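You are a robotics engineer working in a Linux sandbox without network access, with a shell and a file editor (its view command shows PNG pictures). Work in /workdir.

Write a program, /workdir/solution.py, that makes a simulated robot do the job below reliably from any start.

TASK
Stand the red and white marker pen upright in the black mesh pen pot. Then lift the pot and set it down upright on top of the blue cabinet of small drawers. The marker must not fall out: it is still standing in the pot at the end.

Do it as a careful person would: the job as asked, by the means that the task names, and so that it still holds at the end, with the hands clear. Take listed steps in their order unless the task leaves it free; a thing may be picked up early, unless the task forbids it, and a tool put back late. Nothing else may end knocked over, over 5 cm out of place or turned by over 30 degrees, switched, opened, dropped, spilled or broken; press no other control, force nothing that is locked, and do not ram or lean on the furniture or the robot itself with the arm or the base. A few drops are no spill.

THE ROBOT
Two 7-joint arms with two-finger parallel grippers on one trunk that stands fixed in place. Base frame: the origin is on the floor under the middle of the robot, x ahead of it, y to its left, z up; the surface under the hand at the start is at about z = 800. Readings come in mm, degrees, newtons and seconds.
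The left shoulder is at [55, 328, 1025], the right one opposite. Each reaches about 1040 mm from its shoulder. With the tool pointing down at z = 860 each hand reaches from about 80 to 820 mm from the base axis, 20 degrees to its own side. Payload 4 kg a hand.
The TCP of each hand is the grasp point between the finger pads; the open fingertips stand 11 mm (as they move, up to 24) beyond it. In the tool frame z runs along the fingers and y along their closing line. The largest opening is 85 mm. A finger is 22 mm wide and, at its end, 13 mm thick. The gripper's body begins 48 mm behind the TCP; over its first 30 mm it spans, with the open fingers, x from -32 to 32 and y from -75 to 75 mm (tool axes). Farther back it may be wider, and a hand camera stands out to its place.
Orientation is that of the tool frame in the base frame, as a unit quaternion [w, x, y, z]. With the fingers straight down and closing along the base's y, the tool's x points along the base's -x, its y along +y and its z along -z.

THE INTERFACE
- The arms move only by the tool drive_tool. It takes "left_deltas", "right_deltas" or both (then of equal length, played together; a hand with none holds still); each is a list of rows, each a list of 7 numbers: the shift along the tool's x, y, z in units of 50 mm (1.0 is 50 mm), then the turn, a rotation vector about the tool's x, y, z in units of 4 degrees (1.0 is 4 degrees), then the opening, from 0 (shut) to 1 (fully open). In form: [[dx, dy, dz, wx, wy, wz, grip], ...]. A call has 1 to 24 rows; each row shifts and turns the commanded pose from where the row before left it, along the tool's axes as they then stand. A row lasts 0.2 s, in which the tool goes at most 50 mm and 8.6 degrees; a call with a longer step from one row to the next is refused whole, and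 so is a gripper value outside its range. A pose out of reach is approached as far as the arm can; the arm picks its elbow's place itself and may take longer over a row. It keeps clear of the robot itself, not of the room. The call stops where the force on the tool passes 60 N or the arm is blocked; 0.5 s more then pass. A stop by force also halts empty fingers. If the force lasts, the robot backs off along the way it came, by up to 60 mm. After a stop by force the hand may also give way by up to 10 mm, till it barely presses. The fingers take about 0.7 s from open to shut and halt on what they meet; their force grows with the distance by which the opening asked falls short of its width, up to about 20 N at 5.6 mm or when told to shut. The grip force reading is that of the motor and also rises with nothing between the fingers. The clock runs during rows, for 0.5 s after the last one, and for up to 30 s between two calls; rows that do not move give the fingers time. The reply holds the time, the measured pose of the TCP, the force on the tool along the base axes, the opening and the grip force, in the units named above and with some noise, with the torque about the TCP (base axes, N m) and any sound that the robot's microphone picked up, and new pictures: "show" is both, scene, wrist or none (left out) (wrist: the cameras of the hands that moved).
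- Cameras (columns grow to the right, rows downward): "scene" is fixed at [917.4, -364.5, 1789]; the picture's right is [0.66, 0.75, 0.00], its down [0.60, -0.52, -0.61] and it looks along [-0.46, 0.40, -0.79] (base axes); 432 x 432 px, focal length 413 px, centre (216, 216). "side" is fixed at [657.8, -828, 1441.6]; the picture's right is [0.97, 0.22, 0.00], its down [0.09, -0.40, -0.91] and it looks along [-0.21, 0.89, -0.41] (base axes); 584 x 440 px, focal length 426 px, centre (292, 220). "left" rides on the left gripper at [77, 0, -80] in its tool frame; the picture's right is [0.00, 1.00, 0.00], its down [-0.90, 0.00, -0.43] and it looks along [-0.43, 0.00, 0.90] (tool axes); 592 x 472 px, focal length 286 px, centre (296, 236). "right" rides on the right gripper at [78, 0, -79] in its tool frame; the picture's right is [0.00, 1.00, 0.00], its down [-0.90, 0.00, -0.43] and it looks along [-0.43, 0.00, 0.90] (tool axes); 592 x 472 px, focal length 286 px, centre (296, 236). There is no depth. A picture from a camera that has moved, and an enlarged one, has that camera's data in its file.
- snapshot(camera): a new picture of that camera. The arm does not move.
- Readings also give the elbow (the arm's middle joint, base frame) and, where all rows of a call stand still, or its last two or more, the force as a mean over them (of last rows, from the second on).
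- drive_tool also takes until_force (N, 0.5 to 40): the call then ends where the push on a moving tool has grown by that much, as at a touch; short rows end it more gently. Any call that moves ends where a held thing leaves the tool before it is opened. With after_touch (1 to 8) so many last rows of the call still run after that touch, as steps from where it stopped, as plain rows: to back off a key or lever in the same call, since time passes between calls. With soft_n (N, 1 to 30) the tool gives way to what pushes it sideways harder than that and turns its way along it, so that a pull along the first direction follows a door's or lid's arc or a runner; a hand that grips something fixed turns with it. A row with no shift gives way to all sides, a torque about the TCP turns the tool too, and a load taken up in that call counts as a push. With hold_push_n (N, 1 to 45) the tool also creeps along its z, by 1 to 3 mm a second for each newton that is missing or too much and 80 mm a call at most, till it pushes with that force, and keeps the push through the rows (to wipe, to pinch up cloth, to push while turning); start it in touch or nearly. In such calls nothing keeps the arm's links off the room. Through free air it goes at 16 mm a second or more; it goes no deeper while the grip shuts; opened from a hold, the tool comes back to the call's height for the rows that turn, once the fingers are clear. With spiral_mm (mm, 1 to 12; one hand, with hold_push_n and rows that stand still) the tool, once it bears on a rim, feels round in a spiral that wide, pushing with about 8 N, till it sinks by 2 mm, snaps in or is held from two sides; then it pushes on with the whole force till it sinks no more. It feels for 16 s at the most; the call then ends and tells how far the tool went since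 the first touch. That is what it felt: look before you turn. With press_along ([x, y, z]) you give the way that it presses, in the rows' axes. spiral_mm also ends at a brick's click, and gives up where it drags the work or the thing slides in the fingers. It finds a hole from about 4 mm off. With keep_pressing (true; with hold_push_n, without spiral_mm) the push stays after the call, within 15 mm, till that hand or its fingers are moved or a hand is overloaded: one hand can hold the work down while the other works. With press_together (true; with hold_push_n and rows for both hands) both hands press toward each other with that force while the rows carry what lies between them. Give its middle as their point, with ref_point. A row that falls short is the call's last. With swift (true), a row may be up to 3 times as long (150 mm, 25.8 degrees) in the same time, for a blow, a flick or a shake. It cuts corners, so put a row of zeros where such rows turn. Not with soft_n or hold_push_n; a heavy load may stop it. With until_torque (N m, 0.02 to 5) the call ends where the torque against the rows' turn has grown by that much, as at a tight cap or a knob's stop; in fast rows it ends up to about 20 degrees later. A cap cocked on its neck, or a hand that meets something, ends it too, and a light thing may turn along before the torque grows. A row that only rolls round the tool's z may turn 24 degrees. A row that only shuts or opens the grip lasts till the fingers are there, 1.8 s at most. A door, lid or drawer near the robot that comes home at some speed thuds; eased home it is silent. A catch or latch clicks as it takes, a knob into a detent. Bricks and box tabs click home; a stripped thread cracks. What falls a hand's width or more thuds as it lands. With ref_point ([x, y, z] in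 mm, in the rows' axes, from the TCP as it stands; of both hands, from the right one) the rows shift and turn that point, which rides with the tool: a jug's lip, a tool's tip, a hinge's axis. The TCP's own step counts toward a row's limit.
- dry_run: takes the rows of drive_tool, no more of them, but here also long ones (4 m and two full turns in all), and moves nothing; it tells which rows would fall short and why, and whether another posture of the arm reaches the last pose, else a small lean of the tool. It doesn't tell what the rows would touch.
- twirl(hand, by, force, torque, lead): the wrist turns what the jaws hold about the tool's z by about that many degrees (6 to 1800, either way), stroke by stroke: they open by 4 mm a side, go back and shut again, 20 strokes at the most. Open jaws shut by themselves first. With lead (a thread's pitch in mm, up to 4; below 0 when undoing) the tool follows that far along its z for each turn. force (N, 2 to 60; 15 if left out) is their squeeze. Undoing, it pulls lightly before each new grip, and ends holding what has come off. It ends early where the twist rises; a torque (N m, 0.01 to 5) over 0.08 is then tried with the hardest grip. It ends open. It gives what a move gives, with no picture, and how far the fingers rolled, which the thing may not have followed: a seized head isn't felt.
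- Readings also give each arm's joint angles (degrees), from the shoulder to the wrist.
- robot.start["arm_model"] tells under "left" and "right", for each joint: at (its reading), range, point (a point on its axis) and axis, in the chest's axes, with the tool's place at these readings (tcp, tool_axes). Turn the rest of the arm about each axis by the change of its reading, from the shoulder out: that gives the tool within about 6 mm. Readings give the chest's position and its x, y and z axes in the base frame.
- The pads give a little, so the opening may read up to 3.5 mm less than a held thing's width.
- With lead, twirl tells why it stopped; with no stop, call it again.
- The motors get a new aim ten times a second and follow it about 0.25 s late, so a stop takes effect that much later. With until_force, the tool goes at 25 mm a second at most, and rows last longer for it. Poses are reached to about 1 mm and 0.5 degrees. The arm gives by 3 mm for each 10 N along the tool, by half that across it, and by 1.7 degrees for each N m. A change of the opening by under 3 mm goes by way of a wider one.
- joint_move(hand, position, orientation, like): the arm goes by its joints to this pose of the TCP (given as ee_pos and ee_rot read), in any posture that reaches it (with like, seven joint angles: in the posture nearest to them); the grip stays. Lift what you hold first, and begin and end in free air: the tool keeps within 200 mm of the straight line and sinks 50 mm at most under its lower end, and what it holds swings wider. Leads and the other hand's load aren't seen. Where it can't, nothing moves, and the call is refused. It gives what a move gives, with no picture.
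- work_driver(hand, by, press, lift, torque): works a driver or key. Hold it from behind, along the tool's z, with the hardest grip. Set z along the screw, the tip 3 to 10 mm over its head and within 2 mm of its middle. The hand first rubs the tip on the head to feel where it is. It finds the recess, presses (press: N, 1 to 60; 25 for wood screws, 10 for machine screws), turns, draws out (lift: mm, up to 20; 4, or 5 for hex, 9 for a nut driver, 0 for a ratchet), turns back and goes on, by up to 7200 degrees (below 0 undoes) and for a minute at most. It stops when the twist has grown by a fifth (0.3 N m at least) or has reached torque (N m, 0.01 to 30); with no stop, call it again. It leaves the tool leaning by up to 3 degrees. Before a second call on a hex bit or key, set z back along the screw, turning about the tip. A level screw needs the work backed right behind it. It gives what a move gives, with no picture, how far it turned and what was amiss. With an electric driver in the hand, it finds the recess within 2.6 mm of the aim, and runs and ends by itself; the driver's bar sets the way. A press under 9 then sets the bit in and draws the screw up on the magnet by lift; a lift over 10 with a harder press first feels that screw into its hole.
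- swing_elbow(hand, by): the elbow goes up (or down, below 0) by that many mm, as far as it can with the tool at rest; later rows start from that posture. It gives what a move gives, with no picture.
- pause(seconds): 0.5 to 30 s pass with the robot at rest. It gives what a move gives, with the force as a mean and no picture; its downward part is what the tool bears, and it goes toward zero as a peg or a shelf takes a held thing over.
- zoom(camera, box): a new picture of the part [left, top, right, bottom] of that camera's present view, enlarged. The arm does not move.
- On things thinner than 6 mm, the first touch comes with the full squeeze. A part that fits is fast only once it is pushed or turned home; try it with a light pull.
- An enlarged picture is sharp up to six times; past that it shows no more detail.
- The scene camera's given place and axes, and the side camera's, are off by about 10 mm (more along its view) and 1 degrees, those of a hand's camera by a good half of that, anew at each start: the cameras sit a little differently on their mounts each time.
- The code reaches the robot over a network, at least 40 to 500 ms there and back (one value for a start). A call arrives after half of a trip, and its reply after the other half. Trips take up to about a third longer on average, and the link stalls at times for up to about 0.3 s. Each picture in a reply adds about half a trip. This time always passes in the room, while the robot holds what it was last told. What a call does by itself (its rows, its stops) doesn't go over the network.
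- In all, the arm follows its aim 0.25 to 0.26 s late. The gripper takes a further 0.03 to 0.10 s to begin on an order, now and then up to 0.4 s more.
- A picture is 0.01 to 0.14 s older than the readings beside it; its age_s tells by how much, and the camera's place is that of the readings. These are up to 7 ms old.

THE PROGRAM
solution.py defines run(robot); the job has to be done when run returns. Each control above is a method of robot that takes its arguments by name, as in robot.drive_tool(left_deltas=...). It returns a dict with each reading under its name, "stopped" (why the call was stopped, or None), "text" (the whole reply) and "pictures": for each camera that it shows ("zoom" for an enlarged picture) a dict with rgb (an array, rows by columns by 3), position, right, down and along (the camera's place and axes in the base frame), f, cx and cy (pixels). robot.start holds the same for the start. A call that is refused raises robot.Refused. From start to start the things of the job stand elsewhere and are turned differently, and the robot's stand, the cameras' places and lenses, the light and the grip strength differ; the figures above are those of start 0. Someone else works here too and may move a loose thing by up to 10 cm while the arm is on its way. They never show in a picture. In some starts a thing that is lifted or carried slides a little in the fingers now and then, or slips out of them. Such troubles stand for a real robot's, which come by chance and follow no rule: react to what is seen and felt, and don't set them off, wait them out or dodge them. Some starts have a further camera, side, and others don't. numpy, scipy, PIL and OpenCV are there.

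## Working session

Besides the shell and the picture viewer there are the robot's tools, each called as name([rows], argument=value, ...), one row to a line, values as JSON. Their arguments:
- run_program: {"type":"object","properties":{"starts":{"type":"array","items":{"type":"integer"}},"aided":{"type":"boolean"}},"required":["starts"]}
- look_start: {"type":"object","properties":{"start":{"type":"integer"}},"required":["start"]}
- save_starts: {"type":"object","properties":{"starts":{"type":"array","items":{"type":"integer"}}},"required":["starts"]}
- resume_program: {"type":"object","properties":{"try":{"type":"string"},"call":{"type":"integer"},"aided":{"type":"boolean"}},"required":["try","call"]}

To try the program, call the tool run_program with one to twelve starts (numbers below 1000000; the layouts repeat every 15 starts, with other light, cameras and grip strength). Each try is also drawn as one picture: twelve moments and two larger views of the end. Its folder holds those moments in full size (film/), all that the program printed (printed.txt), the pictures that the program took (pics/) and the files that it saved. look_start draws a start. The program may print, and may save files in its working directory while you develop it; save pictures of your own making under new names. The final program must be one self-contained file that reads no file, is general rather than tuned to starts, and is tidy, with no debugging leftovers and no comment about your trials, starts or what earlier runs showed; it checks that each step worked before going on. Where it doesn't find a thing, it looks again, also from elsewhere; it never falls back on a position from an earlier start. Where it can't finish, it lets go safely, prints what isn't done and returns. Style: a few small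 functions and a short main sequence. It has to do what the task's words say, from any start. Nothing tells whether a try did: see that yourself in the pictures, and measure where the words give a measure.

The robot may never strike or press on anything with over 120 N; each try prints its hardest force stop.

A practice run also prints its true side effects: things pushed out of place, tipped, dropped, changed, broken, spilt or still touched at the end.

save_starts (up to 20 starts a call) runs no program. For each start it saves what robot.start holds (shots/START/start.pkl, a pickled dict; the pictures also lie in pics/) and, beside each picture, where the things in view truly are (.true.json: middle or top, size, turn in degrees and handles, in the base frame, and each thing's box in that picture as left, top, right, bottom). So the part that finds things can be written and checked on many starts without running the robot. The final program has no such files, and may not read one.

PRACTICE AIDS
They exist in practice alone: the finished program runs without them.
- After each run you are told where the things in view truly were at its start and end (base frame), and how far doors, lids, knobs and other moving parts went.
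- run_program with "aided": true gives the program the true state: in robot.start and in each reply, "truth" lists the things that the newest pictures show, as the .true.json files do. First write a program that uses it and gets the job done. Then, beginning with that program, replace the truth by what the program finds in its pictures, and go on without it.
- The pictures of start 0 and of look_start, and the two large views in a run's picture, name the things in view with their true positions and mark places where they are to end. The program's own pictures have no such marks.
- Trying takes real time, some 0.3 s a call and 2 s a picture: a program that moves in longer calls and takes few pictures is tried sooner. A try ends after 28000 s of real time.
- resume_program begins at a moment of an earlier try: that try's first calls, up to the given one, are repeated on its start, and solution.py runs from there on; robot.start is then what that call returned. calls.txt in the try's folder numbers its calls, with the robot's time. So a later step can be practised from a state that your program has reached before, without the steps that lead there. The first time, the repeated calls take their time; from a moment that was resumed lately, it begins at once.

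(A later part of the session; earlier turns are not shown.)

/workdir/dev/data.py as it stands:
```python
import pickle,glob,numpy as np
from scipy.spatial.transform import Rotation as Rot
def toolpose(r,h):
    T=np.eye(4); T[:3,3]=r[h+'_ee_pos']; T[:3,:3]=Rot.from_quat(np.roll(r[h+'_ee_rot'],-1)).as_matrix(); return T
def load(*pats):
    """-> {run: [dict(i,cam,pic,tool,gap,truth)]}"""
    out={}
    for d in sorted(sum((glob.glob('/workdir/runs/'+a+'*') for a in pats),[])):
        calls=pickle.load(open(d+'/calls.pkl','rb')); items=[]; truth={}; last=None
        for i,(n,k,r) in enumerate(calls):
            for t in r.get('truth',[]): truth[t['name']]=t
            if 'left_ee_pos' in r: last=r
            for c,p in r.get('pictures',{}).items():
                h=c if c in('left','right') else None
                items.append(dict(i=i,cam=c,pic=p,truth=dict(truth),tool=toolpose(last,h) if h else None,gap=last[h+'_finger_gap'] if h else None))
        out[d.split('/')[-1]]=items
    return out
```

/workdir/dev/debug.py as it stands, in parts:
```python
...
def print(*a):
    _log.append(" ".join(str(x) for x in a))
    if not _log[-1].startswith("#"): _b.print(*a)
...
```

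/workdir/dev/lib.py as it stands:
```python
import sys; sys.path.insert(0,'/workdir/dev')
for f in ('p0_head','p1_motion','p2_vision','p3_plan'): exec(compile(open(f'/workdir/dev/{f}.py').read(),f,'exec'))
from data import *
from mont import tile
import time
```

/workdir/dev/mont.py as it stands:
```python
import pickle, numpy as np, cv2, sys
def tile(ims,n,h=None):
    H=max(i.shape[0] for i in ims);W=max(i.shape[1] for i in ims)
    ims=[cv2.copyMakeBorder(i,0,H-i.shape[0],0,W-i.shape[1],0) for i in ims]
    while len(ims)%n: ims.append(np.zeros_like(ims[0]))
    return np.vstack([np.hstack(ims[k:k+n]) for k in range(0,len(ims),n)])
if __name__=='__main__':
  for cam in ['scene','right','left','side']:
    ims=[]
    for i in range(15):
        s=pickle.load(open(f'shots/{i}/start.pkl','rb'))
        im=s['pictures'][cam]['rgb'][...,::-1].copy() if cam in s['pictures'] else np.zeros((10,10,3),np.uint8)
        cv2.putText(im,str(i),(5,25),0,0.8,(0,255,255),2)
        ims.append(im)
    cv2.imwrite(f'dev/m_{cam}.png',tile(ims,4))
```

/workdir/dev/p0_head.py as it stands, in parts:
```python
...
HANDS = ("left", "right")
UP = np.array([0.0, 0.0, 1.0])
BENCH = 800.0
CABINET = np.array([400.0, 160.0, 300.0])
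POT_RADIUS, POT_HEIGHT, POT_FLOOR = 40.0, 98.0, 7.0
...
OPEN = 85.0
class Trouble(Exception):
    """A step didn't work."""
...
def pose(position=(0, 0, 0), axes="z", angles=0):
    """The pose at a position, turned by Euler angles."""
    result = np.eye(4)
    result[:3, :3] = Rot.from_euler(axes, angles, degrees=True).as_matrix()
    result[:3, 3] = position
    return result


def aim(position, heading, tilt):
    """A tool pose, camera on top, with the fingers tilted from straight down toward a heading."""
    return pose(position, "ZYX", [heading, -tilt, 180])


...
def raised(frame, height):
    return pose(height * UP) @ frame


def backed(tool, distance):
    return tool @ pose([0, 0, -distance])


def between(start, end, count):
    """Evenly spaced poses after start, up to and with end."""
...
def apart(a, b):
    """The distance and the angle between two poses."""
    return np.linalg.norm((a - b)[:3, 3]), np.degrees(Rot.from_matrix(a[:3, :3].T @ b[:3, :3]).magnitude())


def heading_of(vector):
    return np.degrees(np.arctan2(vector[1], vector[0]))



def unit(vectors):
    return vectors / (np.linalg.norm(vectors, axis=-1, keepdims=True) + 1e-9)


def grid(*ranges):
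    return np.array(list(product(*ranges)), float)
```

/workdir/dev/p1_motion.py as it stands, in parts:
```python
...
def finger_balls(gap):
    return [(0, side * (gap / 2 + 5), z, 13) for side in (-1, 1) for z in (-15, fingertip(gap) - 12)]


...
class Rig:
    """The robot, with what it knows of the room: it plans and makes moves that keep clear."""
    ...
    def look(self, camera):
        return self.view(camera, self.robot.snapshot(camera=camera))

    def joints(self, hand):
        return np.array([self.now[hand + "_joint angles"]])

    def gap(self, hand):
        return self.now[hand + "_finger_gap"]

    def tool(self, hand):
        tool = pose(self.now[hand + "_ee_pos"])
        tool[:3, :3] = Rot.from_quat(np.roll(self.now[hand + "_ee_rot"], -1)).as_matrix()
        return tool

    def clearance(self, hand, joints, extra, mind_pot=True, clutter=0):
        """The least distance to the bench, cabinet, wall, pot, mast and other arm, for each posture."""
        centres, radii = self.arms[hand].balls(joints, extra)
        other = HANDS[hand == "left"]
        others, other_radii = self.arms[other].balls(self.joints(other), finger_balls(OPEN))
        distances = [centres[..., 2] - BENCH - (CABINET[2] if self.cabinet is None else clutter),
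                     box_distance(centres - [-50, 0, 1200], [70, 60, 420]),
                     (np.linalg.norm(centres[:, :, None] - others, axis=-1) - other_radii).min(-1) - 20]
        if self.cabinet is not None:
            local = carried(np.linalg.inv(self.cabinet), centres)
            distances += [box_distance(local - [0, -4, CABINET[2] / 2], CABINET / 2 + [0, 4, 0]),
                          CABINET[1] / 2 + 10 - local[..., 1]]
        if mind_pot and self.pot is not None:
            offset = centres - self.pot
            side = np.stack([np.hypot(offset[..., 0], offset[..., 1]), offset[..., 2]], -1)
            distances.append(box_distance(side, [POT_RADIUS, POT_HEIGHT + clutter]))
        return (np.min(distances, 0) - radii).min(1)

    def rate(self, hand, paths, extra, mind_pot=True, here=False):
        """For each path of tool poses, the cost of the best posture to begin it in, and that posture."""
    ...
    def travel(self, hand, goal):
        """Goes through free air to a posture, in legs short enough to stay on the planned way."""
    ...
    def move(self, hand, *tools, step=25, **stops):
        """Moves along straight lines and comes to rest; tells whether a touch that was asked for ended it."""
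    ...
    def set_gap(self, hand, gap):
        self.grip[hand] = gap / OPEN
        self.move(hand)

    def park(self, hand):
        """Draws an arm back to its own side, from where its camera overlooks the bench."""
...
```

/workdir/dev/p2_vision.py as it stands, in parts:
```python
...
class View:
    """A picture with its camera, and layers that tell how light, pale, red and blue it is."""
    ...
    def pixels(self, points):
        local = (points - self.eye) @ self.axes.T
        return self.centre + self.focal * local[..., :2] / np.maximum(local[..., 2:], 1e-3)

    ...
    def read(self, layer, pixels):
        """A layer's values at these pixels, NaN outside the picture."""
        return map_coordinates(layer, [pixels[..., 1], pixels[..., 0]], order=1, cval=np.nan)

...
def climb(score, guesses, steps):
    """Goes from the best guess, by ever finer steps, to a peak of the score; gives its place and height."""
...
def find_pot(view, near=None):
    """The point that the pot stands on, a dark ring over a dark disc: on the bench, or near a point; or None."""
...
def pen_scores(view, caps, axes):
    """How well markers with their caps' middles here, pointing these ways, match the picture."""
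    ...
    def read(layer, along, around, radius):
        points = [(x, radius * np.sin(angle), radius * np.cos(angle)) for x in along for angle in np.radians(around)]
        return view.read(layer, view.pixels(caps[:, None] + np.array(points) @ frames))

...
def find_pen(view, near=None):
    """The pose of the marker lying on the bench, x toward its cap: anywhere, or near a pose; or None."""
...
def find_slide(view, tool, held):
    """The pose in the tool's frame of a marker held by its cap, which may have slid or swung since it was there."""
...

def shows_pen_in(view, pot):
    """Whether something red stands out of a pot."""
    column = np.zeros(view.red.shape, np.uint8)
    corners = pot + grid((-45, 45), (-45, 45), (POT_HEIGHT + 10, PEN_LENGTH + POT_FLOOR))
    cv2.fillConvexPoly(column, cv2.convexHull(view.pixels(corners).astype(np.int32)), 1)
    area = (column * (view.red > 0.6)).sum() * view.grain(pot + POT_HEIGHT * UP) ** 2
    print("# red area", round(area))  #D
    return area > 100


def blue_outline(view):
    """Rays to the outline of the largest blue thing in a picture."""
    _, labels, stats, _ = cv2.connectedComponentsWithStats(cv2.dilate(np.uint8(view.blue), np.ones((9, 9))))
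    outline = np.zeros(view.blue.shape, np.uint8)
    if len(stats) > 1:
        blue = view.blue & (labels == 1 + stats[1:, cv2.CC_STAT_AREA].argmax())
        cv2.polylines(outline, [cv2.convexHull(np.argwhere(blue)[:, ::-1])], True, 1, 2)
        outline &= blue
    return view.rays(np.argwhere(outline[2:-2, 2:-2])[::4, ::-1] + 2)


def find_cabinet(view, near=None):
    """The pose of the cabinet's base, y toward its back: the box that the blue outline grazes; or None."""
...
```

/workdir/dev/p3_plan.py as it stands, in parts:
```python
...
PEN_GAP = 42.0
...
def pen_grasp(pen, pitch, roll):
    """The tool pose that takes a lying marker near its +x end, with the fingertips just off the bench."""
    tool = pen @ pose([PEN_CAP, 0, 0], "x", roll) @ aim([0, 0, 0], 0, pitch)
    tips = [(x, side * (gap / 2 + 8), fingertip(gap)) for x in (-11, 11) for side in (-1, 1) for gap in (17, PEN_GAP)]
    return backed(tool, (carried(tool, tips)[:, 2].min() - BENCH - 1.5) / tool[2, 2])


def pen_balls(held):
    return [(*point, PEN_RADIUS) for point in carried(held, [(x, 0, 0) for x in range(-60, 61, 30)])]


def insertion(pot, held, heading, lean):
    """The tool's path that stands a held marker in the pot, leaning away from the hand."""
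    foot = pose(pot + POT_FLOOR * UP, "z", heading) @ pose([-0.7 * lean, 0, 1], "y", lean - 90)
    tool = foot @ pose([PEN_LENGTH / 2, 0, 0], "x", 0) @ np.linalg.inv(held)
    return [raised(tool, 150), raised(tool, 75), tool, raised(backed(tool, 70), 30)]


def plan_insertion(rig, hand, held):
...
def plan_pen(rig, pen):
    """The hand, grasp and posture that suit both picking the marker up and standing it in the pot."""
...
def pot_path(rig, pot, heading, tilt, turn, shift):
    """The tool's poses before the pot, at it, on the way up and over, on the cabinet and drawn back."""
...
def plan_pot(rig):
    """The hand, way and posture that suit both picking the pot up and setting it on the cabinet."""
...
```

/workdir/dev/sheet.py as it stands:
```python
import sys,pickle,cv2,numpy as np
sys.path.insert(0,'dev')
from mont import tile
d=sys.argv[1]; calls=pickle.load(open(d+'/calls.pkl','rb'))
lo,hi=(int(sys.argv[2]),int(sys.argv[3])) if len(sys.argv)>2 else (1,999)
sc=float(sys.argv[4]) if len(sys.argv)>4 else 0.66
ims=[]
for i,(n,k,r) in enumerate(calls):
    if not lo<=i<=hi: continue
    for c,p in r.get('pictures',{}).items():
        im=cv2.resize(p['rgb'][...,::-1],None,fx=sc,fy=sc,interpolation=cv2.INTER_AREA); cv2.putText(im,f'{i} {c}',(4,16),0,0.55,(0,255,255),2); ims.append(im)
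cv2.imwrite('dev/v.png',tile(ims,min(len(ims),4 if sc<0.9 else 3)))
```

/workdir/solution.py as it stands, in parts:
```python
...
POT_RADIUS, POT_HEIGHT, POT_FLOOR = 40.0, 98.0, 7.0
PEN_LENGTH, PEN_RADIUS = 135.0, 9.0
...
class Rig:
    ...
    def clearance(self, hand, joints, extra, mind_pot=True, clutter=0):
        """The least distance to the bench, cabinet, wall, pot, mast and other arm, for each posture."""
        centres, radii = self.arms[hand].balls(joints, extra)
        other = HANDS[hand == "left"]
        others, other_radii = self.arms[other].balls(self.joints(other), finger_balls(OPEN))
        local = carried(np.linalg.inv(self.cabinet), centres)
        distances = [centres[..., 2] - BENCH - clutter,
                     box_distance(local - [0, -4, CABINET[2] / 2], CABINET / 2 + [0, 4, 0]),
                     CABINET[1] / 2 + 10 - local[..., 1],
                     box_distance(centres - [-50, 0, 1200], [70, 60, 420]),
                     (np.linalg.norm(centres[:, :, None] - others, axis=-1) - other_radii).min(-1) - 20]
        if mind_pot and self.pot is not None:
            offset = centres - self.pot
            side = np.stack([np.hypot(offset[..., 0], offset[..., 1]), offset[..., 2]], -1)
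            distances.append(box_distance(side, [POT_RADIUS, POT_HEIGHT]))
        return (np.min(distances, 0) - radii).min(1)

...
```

```bash
cd /workdir; python3 - <<'EOF'
p='dev/p1_motion.py'; s=open(p).read()
s=s.replace("BENCH - (CABINET[2] if self.cabinet is None else clutter),","BENCH - clutter,")
open(p,'w').write(s)
EOF
cat > dev/p4_main.py <<'EOF'


# ---------------------------------------------------------------- looking

def require(condition, trouble):
    if not condition:
        raise Trouble(trouble)


def inspect(rig, point, distance, hands=HANDS, headings=range(-180, 180, 20), tilts=(35, 50, 65)):
    """Brings a hand's camera before a point; gives its view, or None where no hand gets there."""
    tools = [[aim(point, *way) @ pose([distance / 5 - 60, 0, -distance])] for way in product(headings, tilts)]
    plans = [(*plan, hand) for hand in hands for plan in zip(*rig.rate(hand, tools, finger_balls(OPEN) + rig.load))]
    cost, posture, hand = min(plans, key=lambda plan: plan[0])
    if np.isinf(cost):
        return None
    rig.travel(hand, posture)
    view = rig.look(hand)
    if not rig.load:
        rig.park(hand)
    return view


def views(rig):
    """Views of the bench: from each camera in turn, and then from above one part after another."""
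    for _ in range(len(rig.cameras)):
        rig.cameras.append(rig.cameras.pop(0))
        yield rig.look(rig.cameras[-1])
    for spot in ((500, 0), (400, -250), (650, -200), (400, 250), (700, 0)):
        yield from filter(None, [inspect(rig, [*spot, BENCH], 420, tilts=(15, 30))])


def search(rig, find, name):
    for view in views(rig):
        found = find(view)
        if found is not None:
            return found
    raise Trouble(f"the {name} is nowhere to be seen")


def locate_cabinet(rig):
    if rig.cabinet is None:
        rig.cabinet = search(rig, find_cabinet, "cabinet")
    headings = heading_of(rig.cabinet[:3, 1]) + np.arange(-40, 41, 20)
    view = inspect(rig, rig.cabinet[:3, 3] + 180 * UP, 420, headings=headings, tilts=(50, 60))
    rig.cabinet = view and find_cabinet(view, rig.cabinet)
    require(rig.cabinet is not None, "the cabinet isn't where it seemed to be")


def locate_pot(rig, hands=HANDS):
    view = inspect(rig, rig.pot + POT_HEIGHT / 2 * UP, 220, hands)
    pot = view and find_pot(view)
    require(pot is not None, "the pot isn't where it seemed to be")
    rig.pot = pot


# ---------------------------------------------------------------- steps

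def take_pen(rig):
    """Picks the marker up; gives the hand and the marker's pose in it."""
    pen = search(rig, find_pen, "marker")
    hand, (pitch, end, roll), posture = plan_pen(rig, pen)
    print("# PLAN pen", hand, pitch, end, roll, posture.round())  #D
    rig.travel(hand, posture)
    for leeway, distance, step in ((40, 50, 25), (8, 0, 4)):
        expected, pen = pen, find_pen(rig.look(hand))
        require(pen is not None and max(apart(pen, expected)) < leeway, "the marker isn't where it was")
        grasp = pen_grasp(pen @ pose(angles=end), pitch, roll)
        path = between(rig.tool(hand), backed(grasp, distance), 3)
        require(np.isfinite(rig.rate(hand, [path], finger_balls(PEN_GAP), here=True)[0][0]), "the way is blocked")
        rig.grip[hand] = PEN_GAP / OPEN
        require(not rig.move(hand, path[-1], step=step, until_force=5), "the fingers met something")
    find_pen(rig.look(hand), pen)  #D
    rig.set_gap(hand, 0)
    rig.way_back = [posture, backed(grasp, 110), grasp]
    held = np.linalg.inv(rig.tool(hand)) @ pen @ pose(angles=end)
    rig.load = pen_balls(held)
    rig.move(hand, backed(grasp, 110))
    require(12 < rig.gap(hand) < 26, "the marker isn't in the hand")
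    find_slide(rig.look(hand), rig.tool(hand), held)  #D
    return hand, held


def stand_pen(rig, hand, held):
    """Lowers the marker into the pot till it touches the floor, and lets go."""
    locate_pot(rig, [hand])
    cost, way, posture = plan_insertion(rig, hand, held)
    print("# PLAN ins", cost, way, posture.round())  #D
    require(np.isfinite(cost), "the pot is out of reach")
    rig.travel(hand, posture)
    require(rig.gap(hand) > 12, "the marker slipped out")
    find_slide(rig.look(hand), rig.tool(hand), held)  #D
    above, _, standing, drawn_back = insertion(rig.pot, held, *way)
    rig.move(hand, above)
    require(not rig.move(hand, raised(standing, 15), step=5, until_force=4), "the marker missed the pot's mouth")
    require(rig.move(hand, raised(standing, -10), step=1.5, until_force=3), "the marker found no floor")
    rig.set_gap(hand, 35)
    rig.load, rig.way_back = [], []
    rig.move(hand, drawn_back)
    rig.set_gap(hand, OPEN)
    require(shows_pen_in(rig.look(hand), rig.pot), "the marker isn't in the pot")
    rig.park(hand)


def take_pot(rig):
    """Closes a hand round the pot; gives the hand and its way on to the cabinet."""
    hand, way, posture = plan_pot(rig)
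    print("# PLAN pot", hand, way, posture.round())  #D
    rig.travel(hand, posture)
    for leeway, distance in ((30, 70), (10, 35), (6, 0)):
        expected, pot = rig.pot, find_pot(rig.look(hand), rig.pot)
        require(pot is not None and np.linalg.norm(pot - expected) < leeway, "the pot isn't where it was")
        rig.pot = pot
        path = pot_path(rig, pot, *way)
        require(not rig.move(hand, backed(path[1], distance), step=5, until_force=4), "the fingers met something")
    rig.set_gap(hand, 0)
    require(72 < rig.gap(hand) < 83, "the pot isn't in the hand")
    return hand, path[2:]


def shelve_pot(rig, hand, path):
    """Carries the pot up and over, lowers it till it touches the cabinet, and lets go."""
    *stops, place, drawn_back = path
    held = np.linalg.inv(rig.tool(hand)) @ pose(rig.pot)
    for stop in stops:
        rig.way_back.insert(0, rig.tool(hand))
        rig.move(hand, stop, step=15)
        require(rig.gap(hand) > 72, "the pot slipped out")
    rig.look(hand)  #D
    require(rig.move(hand, raised(place, -12), step=1.5, until_force=4), "the pot found no support")
    rig.set_gap(hand, OPEN)
    rig.way_back = []
    rig.move(hand, backed(rig.tool(hand), 90), step=12)
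    view = rig.look(hand)
    pot = find_pot(view, (place @ held)[:3, 3])
    require(pot is not None and shows_pen_in(view, pot), "the pot and marker don't stand on the cabinet")
    rig.pot = pot
    rig.park(hand)


def let_go(rig):
    """Puts back what a hand holds, and draws both hands back."""
    for hand in HANDS:
        rig.move(hand)
        if rig.grip[hand] == 0 and rig.gap(hand) > 10 and rig.way_back:
            if rig.load:
                rig.move(hand, raised(rig.tool(hand), max(0, BENCH + 270 - rig.tool(hand)[2, 3])))
                rig.travel(hand, rig.way_back.pop(0))
            rig.move(hand, *rig.way_back[:-1], step=15)
            rig.move(hand, raised(rig.way_back[-1], -1), step=3, until_force=4)
    rig.load, rig.way_back = [], []
    for hand in HANDS:
        rig.set_gap(hand, min(OPEN, max(rig.gap(hand) + 8, PEN_GAP)))
        if rig.cabinet is not None and rig.clearance(hand, rig.joints(hand), finger_balls(OPEN))[0] < 60:
            rig.move(hand, backed(rig.tool(hand), 90), step=12)
        rig.set_gap(hand, OPEN)
        rig.park(hand)


def run(robot):
    rig = Rig(robot)
    for hand in HANDS:
        rig.view(hand, robot.start)
    rig.cabinet = find_cabinet(rig.view("scene", robot.start))
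    surveyed = False
    for _ in range(6):
        try:
            let_go(rig)
            if not surveyed:
                locate_cabinet(rig)
                surveyed = True
            rig.pot = search(rig, find_pot, "pot")
            view = inspect(rig, rig.pot + POT_HEIGHT / 2 * UP, 220)
            pot = view and find_pot(view)
            require(pot is not None, "the pot isn't where it seemed to be")
            rig.pot = pot
            if not shows_pen_in(view, rig.pot):
                stand_pen(rig, *take_pen(rig))
            shelve_pot(rig, *take_pot(rig))
            print("Done.")
            return
        except (Trouble, robot.Refused) as trouble:
            print("Trouble:", trouble)
    let_go(rig)
    print("Not done.")
EOF
cat > dev/build.sh <<'EOF'
#!/bin/sh
cd /workdir
if [ "$1" = final ]; then cat dev/p0_head.py dev/p1_motion.py dev/p2_vision.py dev/p3_plan.py dev/p4_main.py | grep -v '#D$' > solution.py
else cat dev/p0_head.py dev/p1_motion.py dev/p2_vision.py dev/p3_plan.py dev/p4_main.py dev/debug.py > solution.py; fi
python3 -c "import ast;ast.parse(open('solution.py').read())" && wc -l solution.py
EOF
chmod +x dev/build.sh; dev/build.sh
```

```text
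799 solution.py
```

run_program(starts=[20,11], aided=true)

```text
start 20: the program ran to its end; ended at 420 s after 269 calls; force stops 0; side effects: none; picture: runs/009_start20/film.png
truly, at the start (base frame, mm): marker pen middle [757.0, -166.0, 809.0], turned 37.0 degrees; pen pot middle [650.0, -62.0, 849.0], turned -38.0 degrees; small parts cabinet top top [854.0, 147.0, 1100.0], turned -45.0 degrees; top left small parts cabinet drawer middle [748.0, 246.0, 1048.0], slid to 0.0 (shut 0.0, open 125.0); second left small parts cabinet drawer middle [748.0, 246.0, 975.0], slid to 0.0 (shut 0.0, open 125.0); third left small parts cabinet drawer middle [748.0, 246.0, 902.0], slid to 0.0 (shut 0.0, open 125.0)
truly, at the end (base frame, mm): marker pen middle [757.0, -166.0, 809.0], turned 37.0 degrees; pen pot middle [859.0, 147.0, 1149.0], turned -33.0 degrees; small parts cabinet top top [854.0, 147.0, 1100.0], turned -45.0 degrees; top left small parts cabinet drawer middle [748.0, 246.0, 1048.0], slid to 0.0 (shut 0.0, open 125.0); second left small parts cabinet drawer middle [748.0, 246.0, 975.0], slid to 0.0 (shut 0.0, open 125.0); top second small parts cabinet drawer middle [816.0, 178.0, 1048.0], slid to 0.0 (shut 0.0, open 125.0); third left small parts cabinet drawer middle [748.0, 246.0, 902.0], slid to 0.0 (shut 0.0, open 125.0)
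truly, parts that move: top left small parts cabinet drawer slides from 0 (shut) to 125 (open) mm: 0 at the start, 0 to 0 on the way, 0 at the end; second left small parts cabinet drawer slides from 0 (shut) to 125 (open) mm: 0 at the start, 0 to 0 on the way, 0 at the end; third left small parts cabinet drawer slides from 0 (shut) to 125 (open) mm: 0 at the start, 0 to 0 on the way, 0 at the end; top second small parts cabinet drawer slides from 0 (shut) to 125 (open) mm: 0 at the start, 0 to 0 on the way, 0 at the end; top third small parts cabinet drawer slides from 0 (shut) to 125 (open) mm: 0 at the start, 0 to 0 on the way, 0 at the end; top right small parts cabinet drawer slides from 0 (shut) to 125 (open) mm: 0 at the start, 0 to 0 on the way, 0 at the end; second second small parts cabinet drawer slides from 0 (shut) to 125 (open) mm: 0 at the start, 0 to 0 on the way, 0 at the end; second third small parts cabinet drawer slides from 0 (shut) to 125 (open) mm: 0 at the start, 0 to 0 on the way, 0 at the end
Trouble: the pot and marker don't stand on the cabinet
Trouble: the pot is nowhere to be seen
Trouble: the pot is nowhere to be seen
Trouble: the pot is nowhere to be seen
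Trouble: the pot is nowhere to be seen
Trouble: the pot is nowhere to be seen
Not done.

start 11: the program ran to its end; ended at 205 s after 83 calls; force stops 0; side effects: none; picture: runs/009_start11/film.png
truly, at the start (base frame, mm): marker pen middle [615.0, -102.0, 809.0], turned 36.0 degrees; pen pot middle [689.0, 117.0, 849.0], turned -156.0 degrees; small parts cabinet top top [783.0, 288.0, 1100.0], turned -45.0 degrees; nail brush middle [689.0, -371.0, 817.0], turned -25.0 degrees; coin cell middle [658.0, 352.0, 1032.0], turned 45.0 degrees
truly, at the end (base frame, mm): marker pen middle [801.0, 290.0, 1169.0], turned 15.0 degrees; pen pot middle [785.0, 287.0, 1149.0], turned -165.0 degrees; small parts cabinet top top [783.0, 288.0, 1100.0], turned -45.0 degrees; top left small parts cabinet drawer middle [677.0, 388.0, 1048.0], slid to 0.0 (shut 0.0, open 125.0); second left small parts cabinet drawer middle [677.0, 388.0, 975.0], slid to 0.0 (shut 0.0, open 125.0); top second small parts cabinet drawer middle [746.0, 319.0, 1048.0], slid to 0.0 (shut 0.0, open 125.0); second second small parts cabinet drawer middle [746.0, 319.0, 975.0], slid to 0.0 (shut 0.0, open 125.0); third left small parts cabinet drawer middle [677.0, 388.0, 902.0], slid to 0.0 (shut 0.0, open 125.0); top third small parts cabinet drawer middle [814.0, 251.0, 1048.0], slid to 0.0 (shut 0.0, open 125.0); third second small parts cabinet drawer middle [746.0, 319.0, 902.0], slid to 0.0 (shut 0.0, open 125.0)
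truly, parts that move: top left small parts cabinet drawer slides from 0 (shut) to 125 (open) mm: 0 at the start, 0 to 0 on the way, 0 at the end; top second small parts cabinet drawer slides from 0 (shut) to 125 (open) mm: 0 at the start, 0 to 0 on the way, 0 at the end; second left small parts cabinet drawer slides from 0 (shut) to 125 (open) mm: 0 at the start, 0 to 0 on the way, 0 at the end; second second small parts cabinet drawer slides from 0 (shut) to 125 (open) mm: 0 at the start, 0 to 0 on the way, 0 at the end; top third small parts cabinet drawer slides from 0 (shut) to 125 (open) mm: 0 at the start, 0 to 0 on the way, 0 at the end; third left small parts cabinet drawer slides from 0 (shut) to 125 (open) mm: 0 at the start, 0 to 0 on the way, 0 at the end; third second small parts cabinet drawer slides from 0 (shut) to 125 (open) mm: 0 at the start, 0 to 0 on the way, 0 at the end; top right small parts cabinet drawer slides from 0 (shut) to 125 (open) mm: 0 at the start, 0 to 0 on the way, 0 at the end
Done.
```

```bash
cd /workdir; grep -v '^# [0-9]' runs/009_start20/log.txt | head -30; echo; grep -v '^# [0-9]' runs/009_start11/log.txt; python3 dev/sheet.py runs/009_start20 1 30 0.66
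```

```text
# mount [-2.8 -4.6  7.9] 0.92
# mount [-7.   0.4 -0.6] 0.91
# cabinet 826 154 -44.5 0.63 125
# mount [-5.   2.5 -0.4] 0.77
# cabinet 864 148 -44.6 0.93 294
# mount [-1.5 -6.1  7.7] 0.45
# pot [642.1 -60.8 800. ] 0.65
# mount [-1.8 -6.2  7.4] 0.81
# pot [645.5 -59.5 800. ] 0.67
# red area 292
# PLAN pot left (0, 78, -40, 0) [ 66.  52.   0. 111. -71. -71.  17.]
# mount [-1.3 -6.2  8.7] 0.79
# pot [647.6 -62.9 800. ] 0.94
# mount [-1.1 -6.2  8.7] 0.78
# pot [648.6 -62.4 800. ] 0.91
# mount [-1.3 -6.2  8.7] 0.8
# pot [649.1 -62.  800. ] 0.83
# mount [-1.2 -6.3  9.6] 0.48
# pot [ 856.   144.8 1100.1] 0.75
# red area 0
Trouble: the pot and marker don't stand on the cabinet
# mount [-4.9  2.1 -0.7] 0.62
# pot [ 470.5 -482.7  800. ] 0.23
# pot [223.6 224.2 800. ] 0.27
# pot [298.7  25.2 800. ] 0.21
# mount [-1.7 -6.4  7.5] 0.45
# pot [436.5 490.3 800. ] 0.17
# mount [-12.  -16.4  -4.7] 0.38
# pot [ 531.8 -318.7  800. ] 0.27
# mount [-4.7  2.3 -0.2] 0.46

# mount [  3.5   2.1 -12.5] 0.64
# mount [  3.5   4.3 -13.6] 0.83
# cabinet 761 268 -49.7 0.7 148
# mount [  1.8   3.3 -13.2] 0.74
# cabinet 788 293 -43.7 0.81 239
# mount [  5.5   4.1 -12.4] 0.47
# pot [685.4 120.9 800. ] 0.75
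# mount [  1.2   4.  -14.1] 0.85
# pot [687.6 116.7 800. ] 0.65
# red area 0
# mount [-1.7  4.4 23.5] 0.47
# pen [ 616.2 -100.   809. ] 38 0.88
# PLAN pen right -5 0 0 [24. 61. -0. 26.  1. 98. 13.]
# mount [  0.5   4.  -13. ] 0.94
# pen [614.6 -99.7 809. ] 36 0.85
# pen [614.8 -99.7 809. ] 36 0.88
# pen [615. -99. 809.] 34 0.55
# slide [-0.6 -0.6] 0.45
# pot [688.2 116.4 800. ] 0.64
# PLAN ins 0.3650422934014155 (30, 12) [ 38.  35.  -1.  96. -19. -25.  15.]
# slide [-2.  -0.6] 0.54
# mount [  2.4   3.8 -14.6] 0.76
# red area 717
# PLAN pot left (15, 78, -40, 0) [ 54.  50.   0. 117. -72. -74.  12.]
# mount [  4.8   4.5 -11.8] 0.8
# pot [688.8 117.8 800. ] 0.87
# mount [  4.9   4.5 -11.9] 0.8
# pot [688.9 117.3 800. ] 0.9
# mount [  4.8   4.6 -12.1] 0.8
# pot [688.5 116.6 800. ] 0.9
# mount [  5.6   4.8 -11.9] 0.44
# pot [ 784.8  286.8 1098.3] 0.67
# red area 650
Done.
```

View /workdir/dev/v.png

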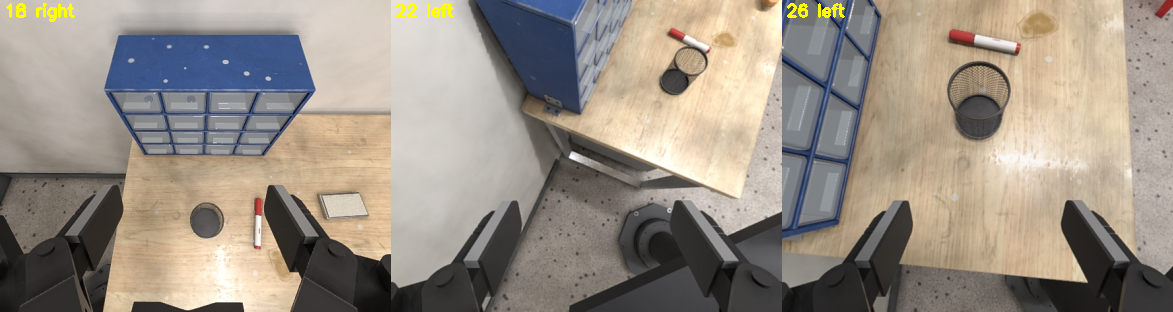

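```bash
cd /workdir; cat > dev/sq.py <<'EOF'
from lib import *
import builtins, io, contextlib
def quiet(f,*a,**k):
    with contextlib.redirect_stdout(io.StringIO()) as o: r=f(*a,**k)
    return r,o.getvalue()
def sequence(*pats):
    D=load(*pats)
    for run,items in D.items():
        sh={h:np.zeros(3) for h in HANDS}
        for it in items:
            if it['tool'] is not None:
                if it['gap']>83:
                    s,_=quiet(find_mount,View(it['pic']),it['tool'],it['gap'])
                    if s is not None: sh[it['cam']]=s
                it['shift']=it['tool'][:3,:3]@sh[it['cam']]
            else: it['shift']=np.zeros(3)
    return D
def view_of(it):
    v=View(it['pic']); v.eye=v.eye+it['shift']; return v
def seq(*pats):
    import os
    out={}
    for p in pats:
        f=f'/tmp/seq_{p}.pkl'
        if not os.path.exists(f): pickle.dump(sequence(p),open(f,'wb'))
        out.update(pickle.load(open(f,'rb')))
    return out
EOF
cat > dev/tin.py <<'EOF'
from sq import *
def in_score(view,pot):
    def score(guesses):
        tails = pot + np.c_[np.clip(guesses[:, :2],-30,30), 0*guesses[:,0]+POT_FLOOR]
        rims = pot + np.c_[31*np.cos(guesses[:,2]),31*np.sin(guesses[:,2]), 0*guesses[:,0]+POT_HEIGHT]
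        axes = unit(rims-tails)
        return pen_scores(view, tails+(PEN_LENGTH/2+PEN_CAP)*axes, axes)
    return climb(score, grid(range(-30,31,10),range(-30,31,10),np.radians(range(0,360,10))),[10,10,0.17])
D=seq('006','007','008','009')
rows=[]
for run,items in D.items():
    for it in items:
        if it['tool'] is None or it['gap']<30: continue
        T=it['truth']
        if 'pen pot' not in T or 'marker pen' not in T: continue
        pot=np.array(T['pen pot']['centre'])-[0,0,49]; pen=np.array(T['marker pen']['centre'])
        v=view_of(it); d=np.linalg.norm(v.eye-pot-[0,0,50]); px=v.pixels(pot+[0,0,100])
        if d>380 or not(0<px[0]<592 and 0<px[1]<472): continue
        inside=np.linalg.norm((pen-pot)[:2])<35
        b,q=in_score(v,pot+np.random.normal(size=3)*[1.5,1.5,0])
        rows.append((inside,q,run,it['i'],round(d),round(it['gap'])))
for ins in(True,False):
    R=sorted(r for r in rows if r[0]==ins); print(ins,len(R),np.percentile([r[1] for r in R],[0,5,25,50,75,95,100]).round(2))
    for r in (R[:14] if ins else R[-6:]): print('  ',round(r[1],2),*r[2:])
EOF
cd dev; time python3 tin.py
```

```text
True 186 [0.29 0.39 0.66 0.81 0.95 1.   1.  ]
   0.29 008_start12 46 134 85
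   0.3 008_start16 39 237 85
   0.32 006_start1 38 170 85
   0.33 008_start16 44 135 85
   0.33 008_start16 48 135 79
   0.36 008_start16 41 178 85
   0.37 008_start12 43 182 85
   0.38 006_start1 43 127 80
   0.39 006_start1 35 229 85
   0.39 008_start16 46 135 79
   0.4 008_start12 41 240 85
   0.4 008_start16 57 203 85
   0.41 008_start12 48 135 80
   0.42 006_start1 45 126 80
False 12 [0.   0.   0.   0.   0.01 0.07 0.09]
   0.0 008_start17 14 164 85
   0.0 008_start14 31 138 42
   0.0 009_start20 45 126 79
   0.03 009_start20 38 151 85
   0.06 009_start20 34 232 85
   0.09 009_start20 36 180 85
real	1m53.374s
user	1m41.131s
sys	0m9.524s
```

```bash
cd /workdir/dev; cat > show.py <<'EOF'
import sys,pickle,cv2,numpy as np
sys.path.insert(0,'/workdir/dev')
from mont import tile
ims=[]; sc=float(sys.argv[1]); cache={}
for a in sys.argv[2:]:
    run,ii=a.split(':')
    calls=cache.setdefault(run,pickle.load(open(f'/workdir/runs/{run}/calls.pkl','rb')))
    for i in ii.split(','):
        for c,p in calls[int(i)][2].get('pictures',{}).items():
            im=cv2.resize(p['rgb'][...,::-1],None,fx=sc,fy=sc,interpolation=cv2.INTER_AREA); cv2.putText(im,f'{run[4:]} {i} {c}',(4,16),0,0.5,(0,255,255),2); ims.append(im)
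cv2.imwrite('/workdir/dev/v.png',tile(ims,min(len(ims),4 if sc<0.9 else 3)))
EOF
python3 show.py 0.66 008_start12:41,46 008_start16:39,44,57 006_start1:35,38,43
```

```text
(no output)
```

View /workdir/dev/v.png

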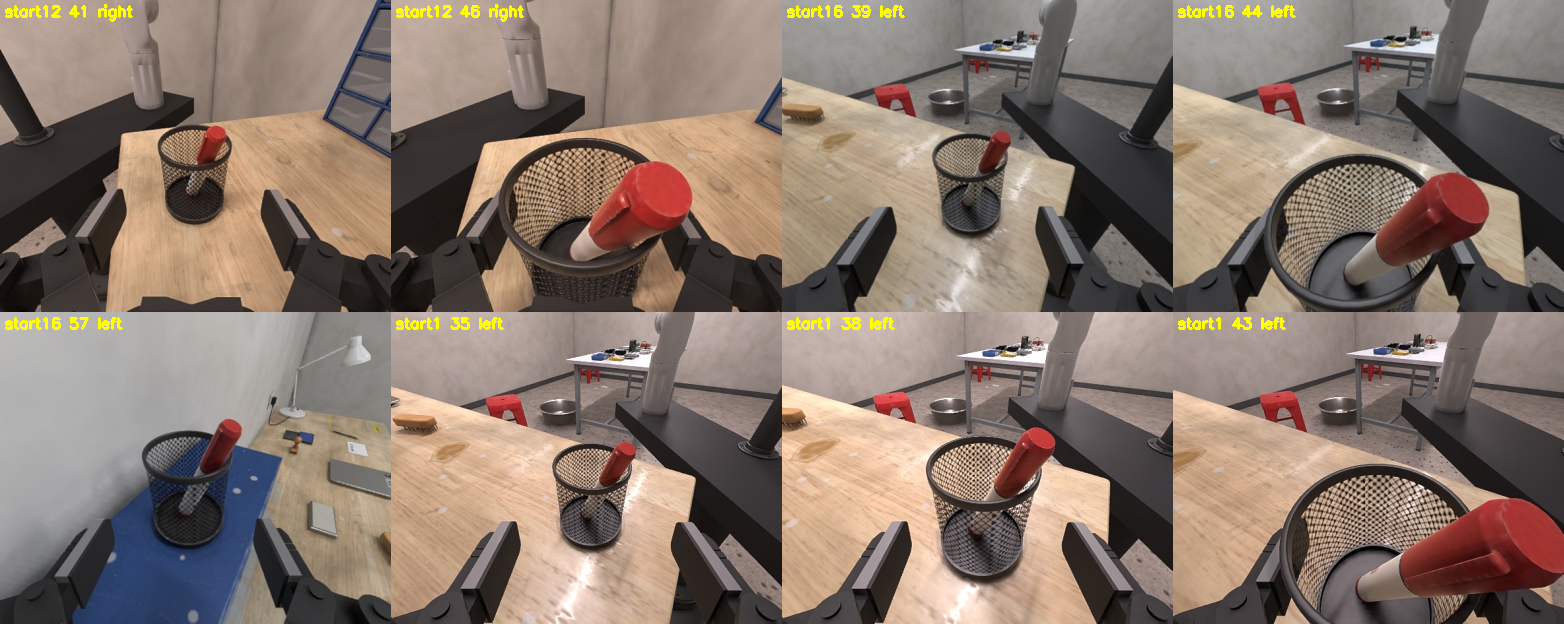

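```bash
cd /workdir; python3 - <<'EOF'
p='dev/p2_vision.py'; s=open(p).read()
a=s.index("def shows_pen_in"); b=s.index("def blue_outline")
s=s[:a]+'''def shows_pen_in(view, pot):
    """Whether the marker stands in a pot, with its tail on the floor and its barrel against the rim."""
    def score(guesses):
        x, y, around = guesses.T
        tails = np.c_[np.clip(x, -30, 30), np.clip(y, -30, 30), 0 * x + POT_FLOOR]
        axes = unit(np.c_[31 * np.cos(around), 31 * np.sin(around), 0 * x + POT_HEIGHT] - tails)
        return pen_scores(view, pot + tails + (PEN_LENGTH / 2 + PEN_CAP) * axes, axes)

    _, quality = climb(score, grid(range(-30, 31, 10), range(-30, 31, 10), np.arange(0, 6.3, 0.17)), [10, 10, 0.17])
    print("# pen in pot", round(quality, 2))  #D
    return quality > 0.2


'''+s[b:]
open(p,'w').write(s)
EOF
dev/build.sh
```

```text
802 solution.py
```

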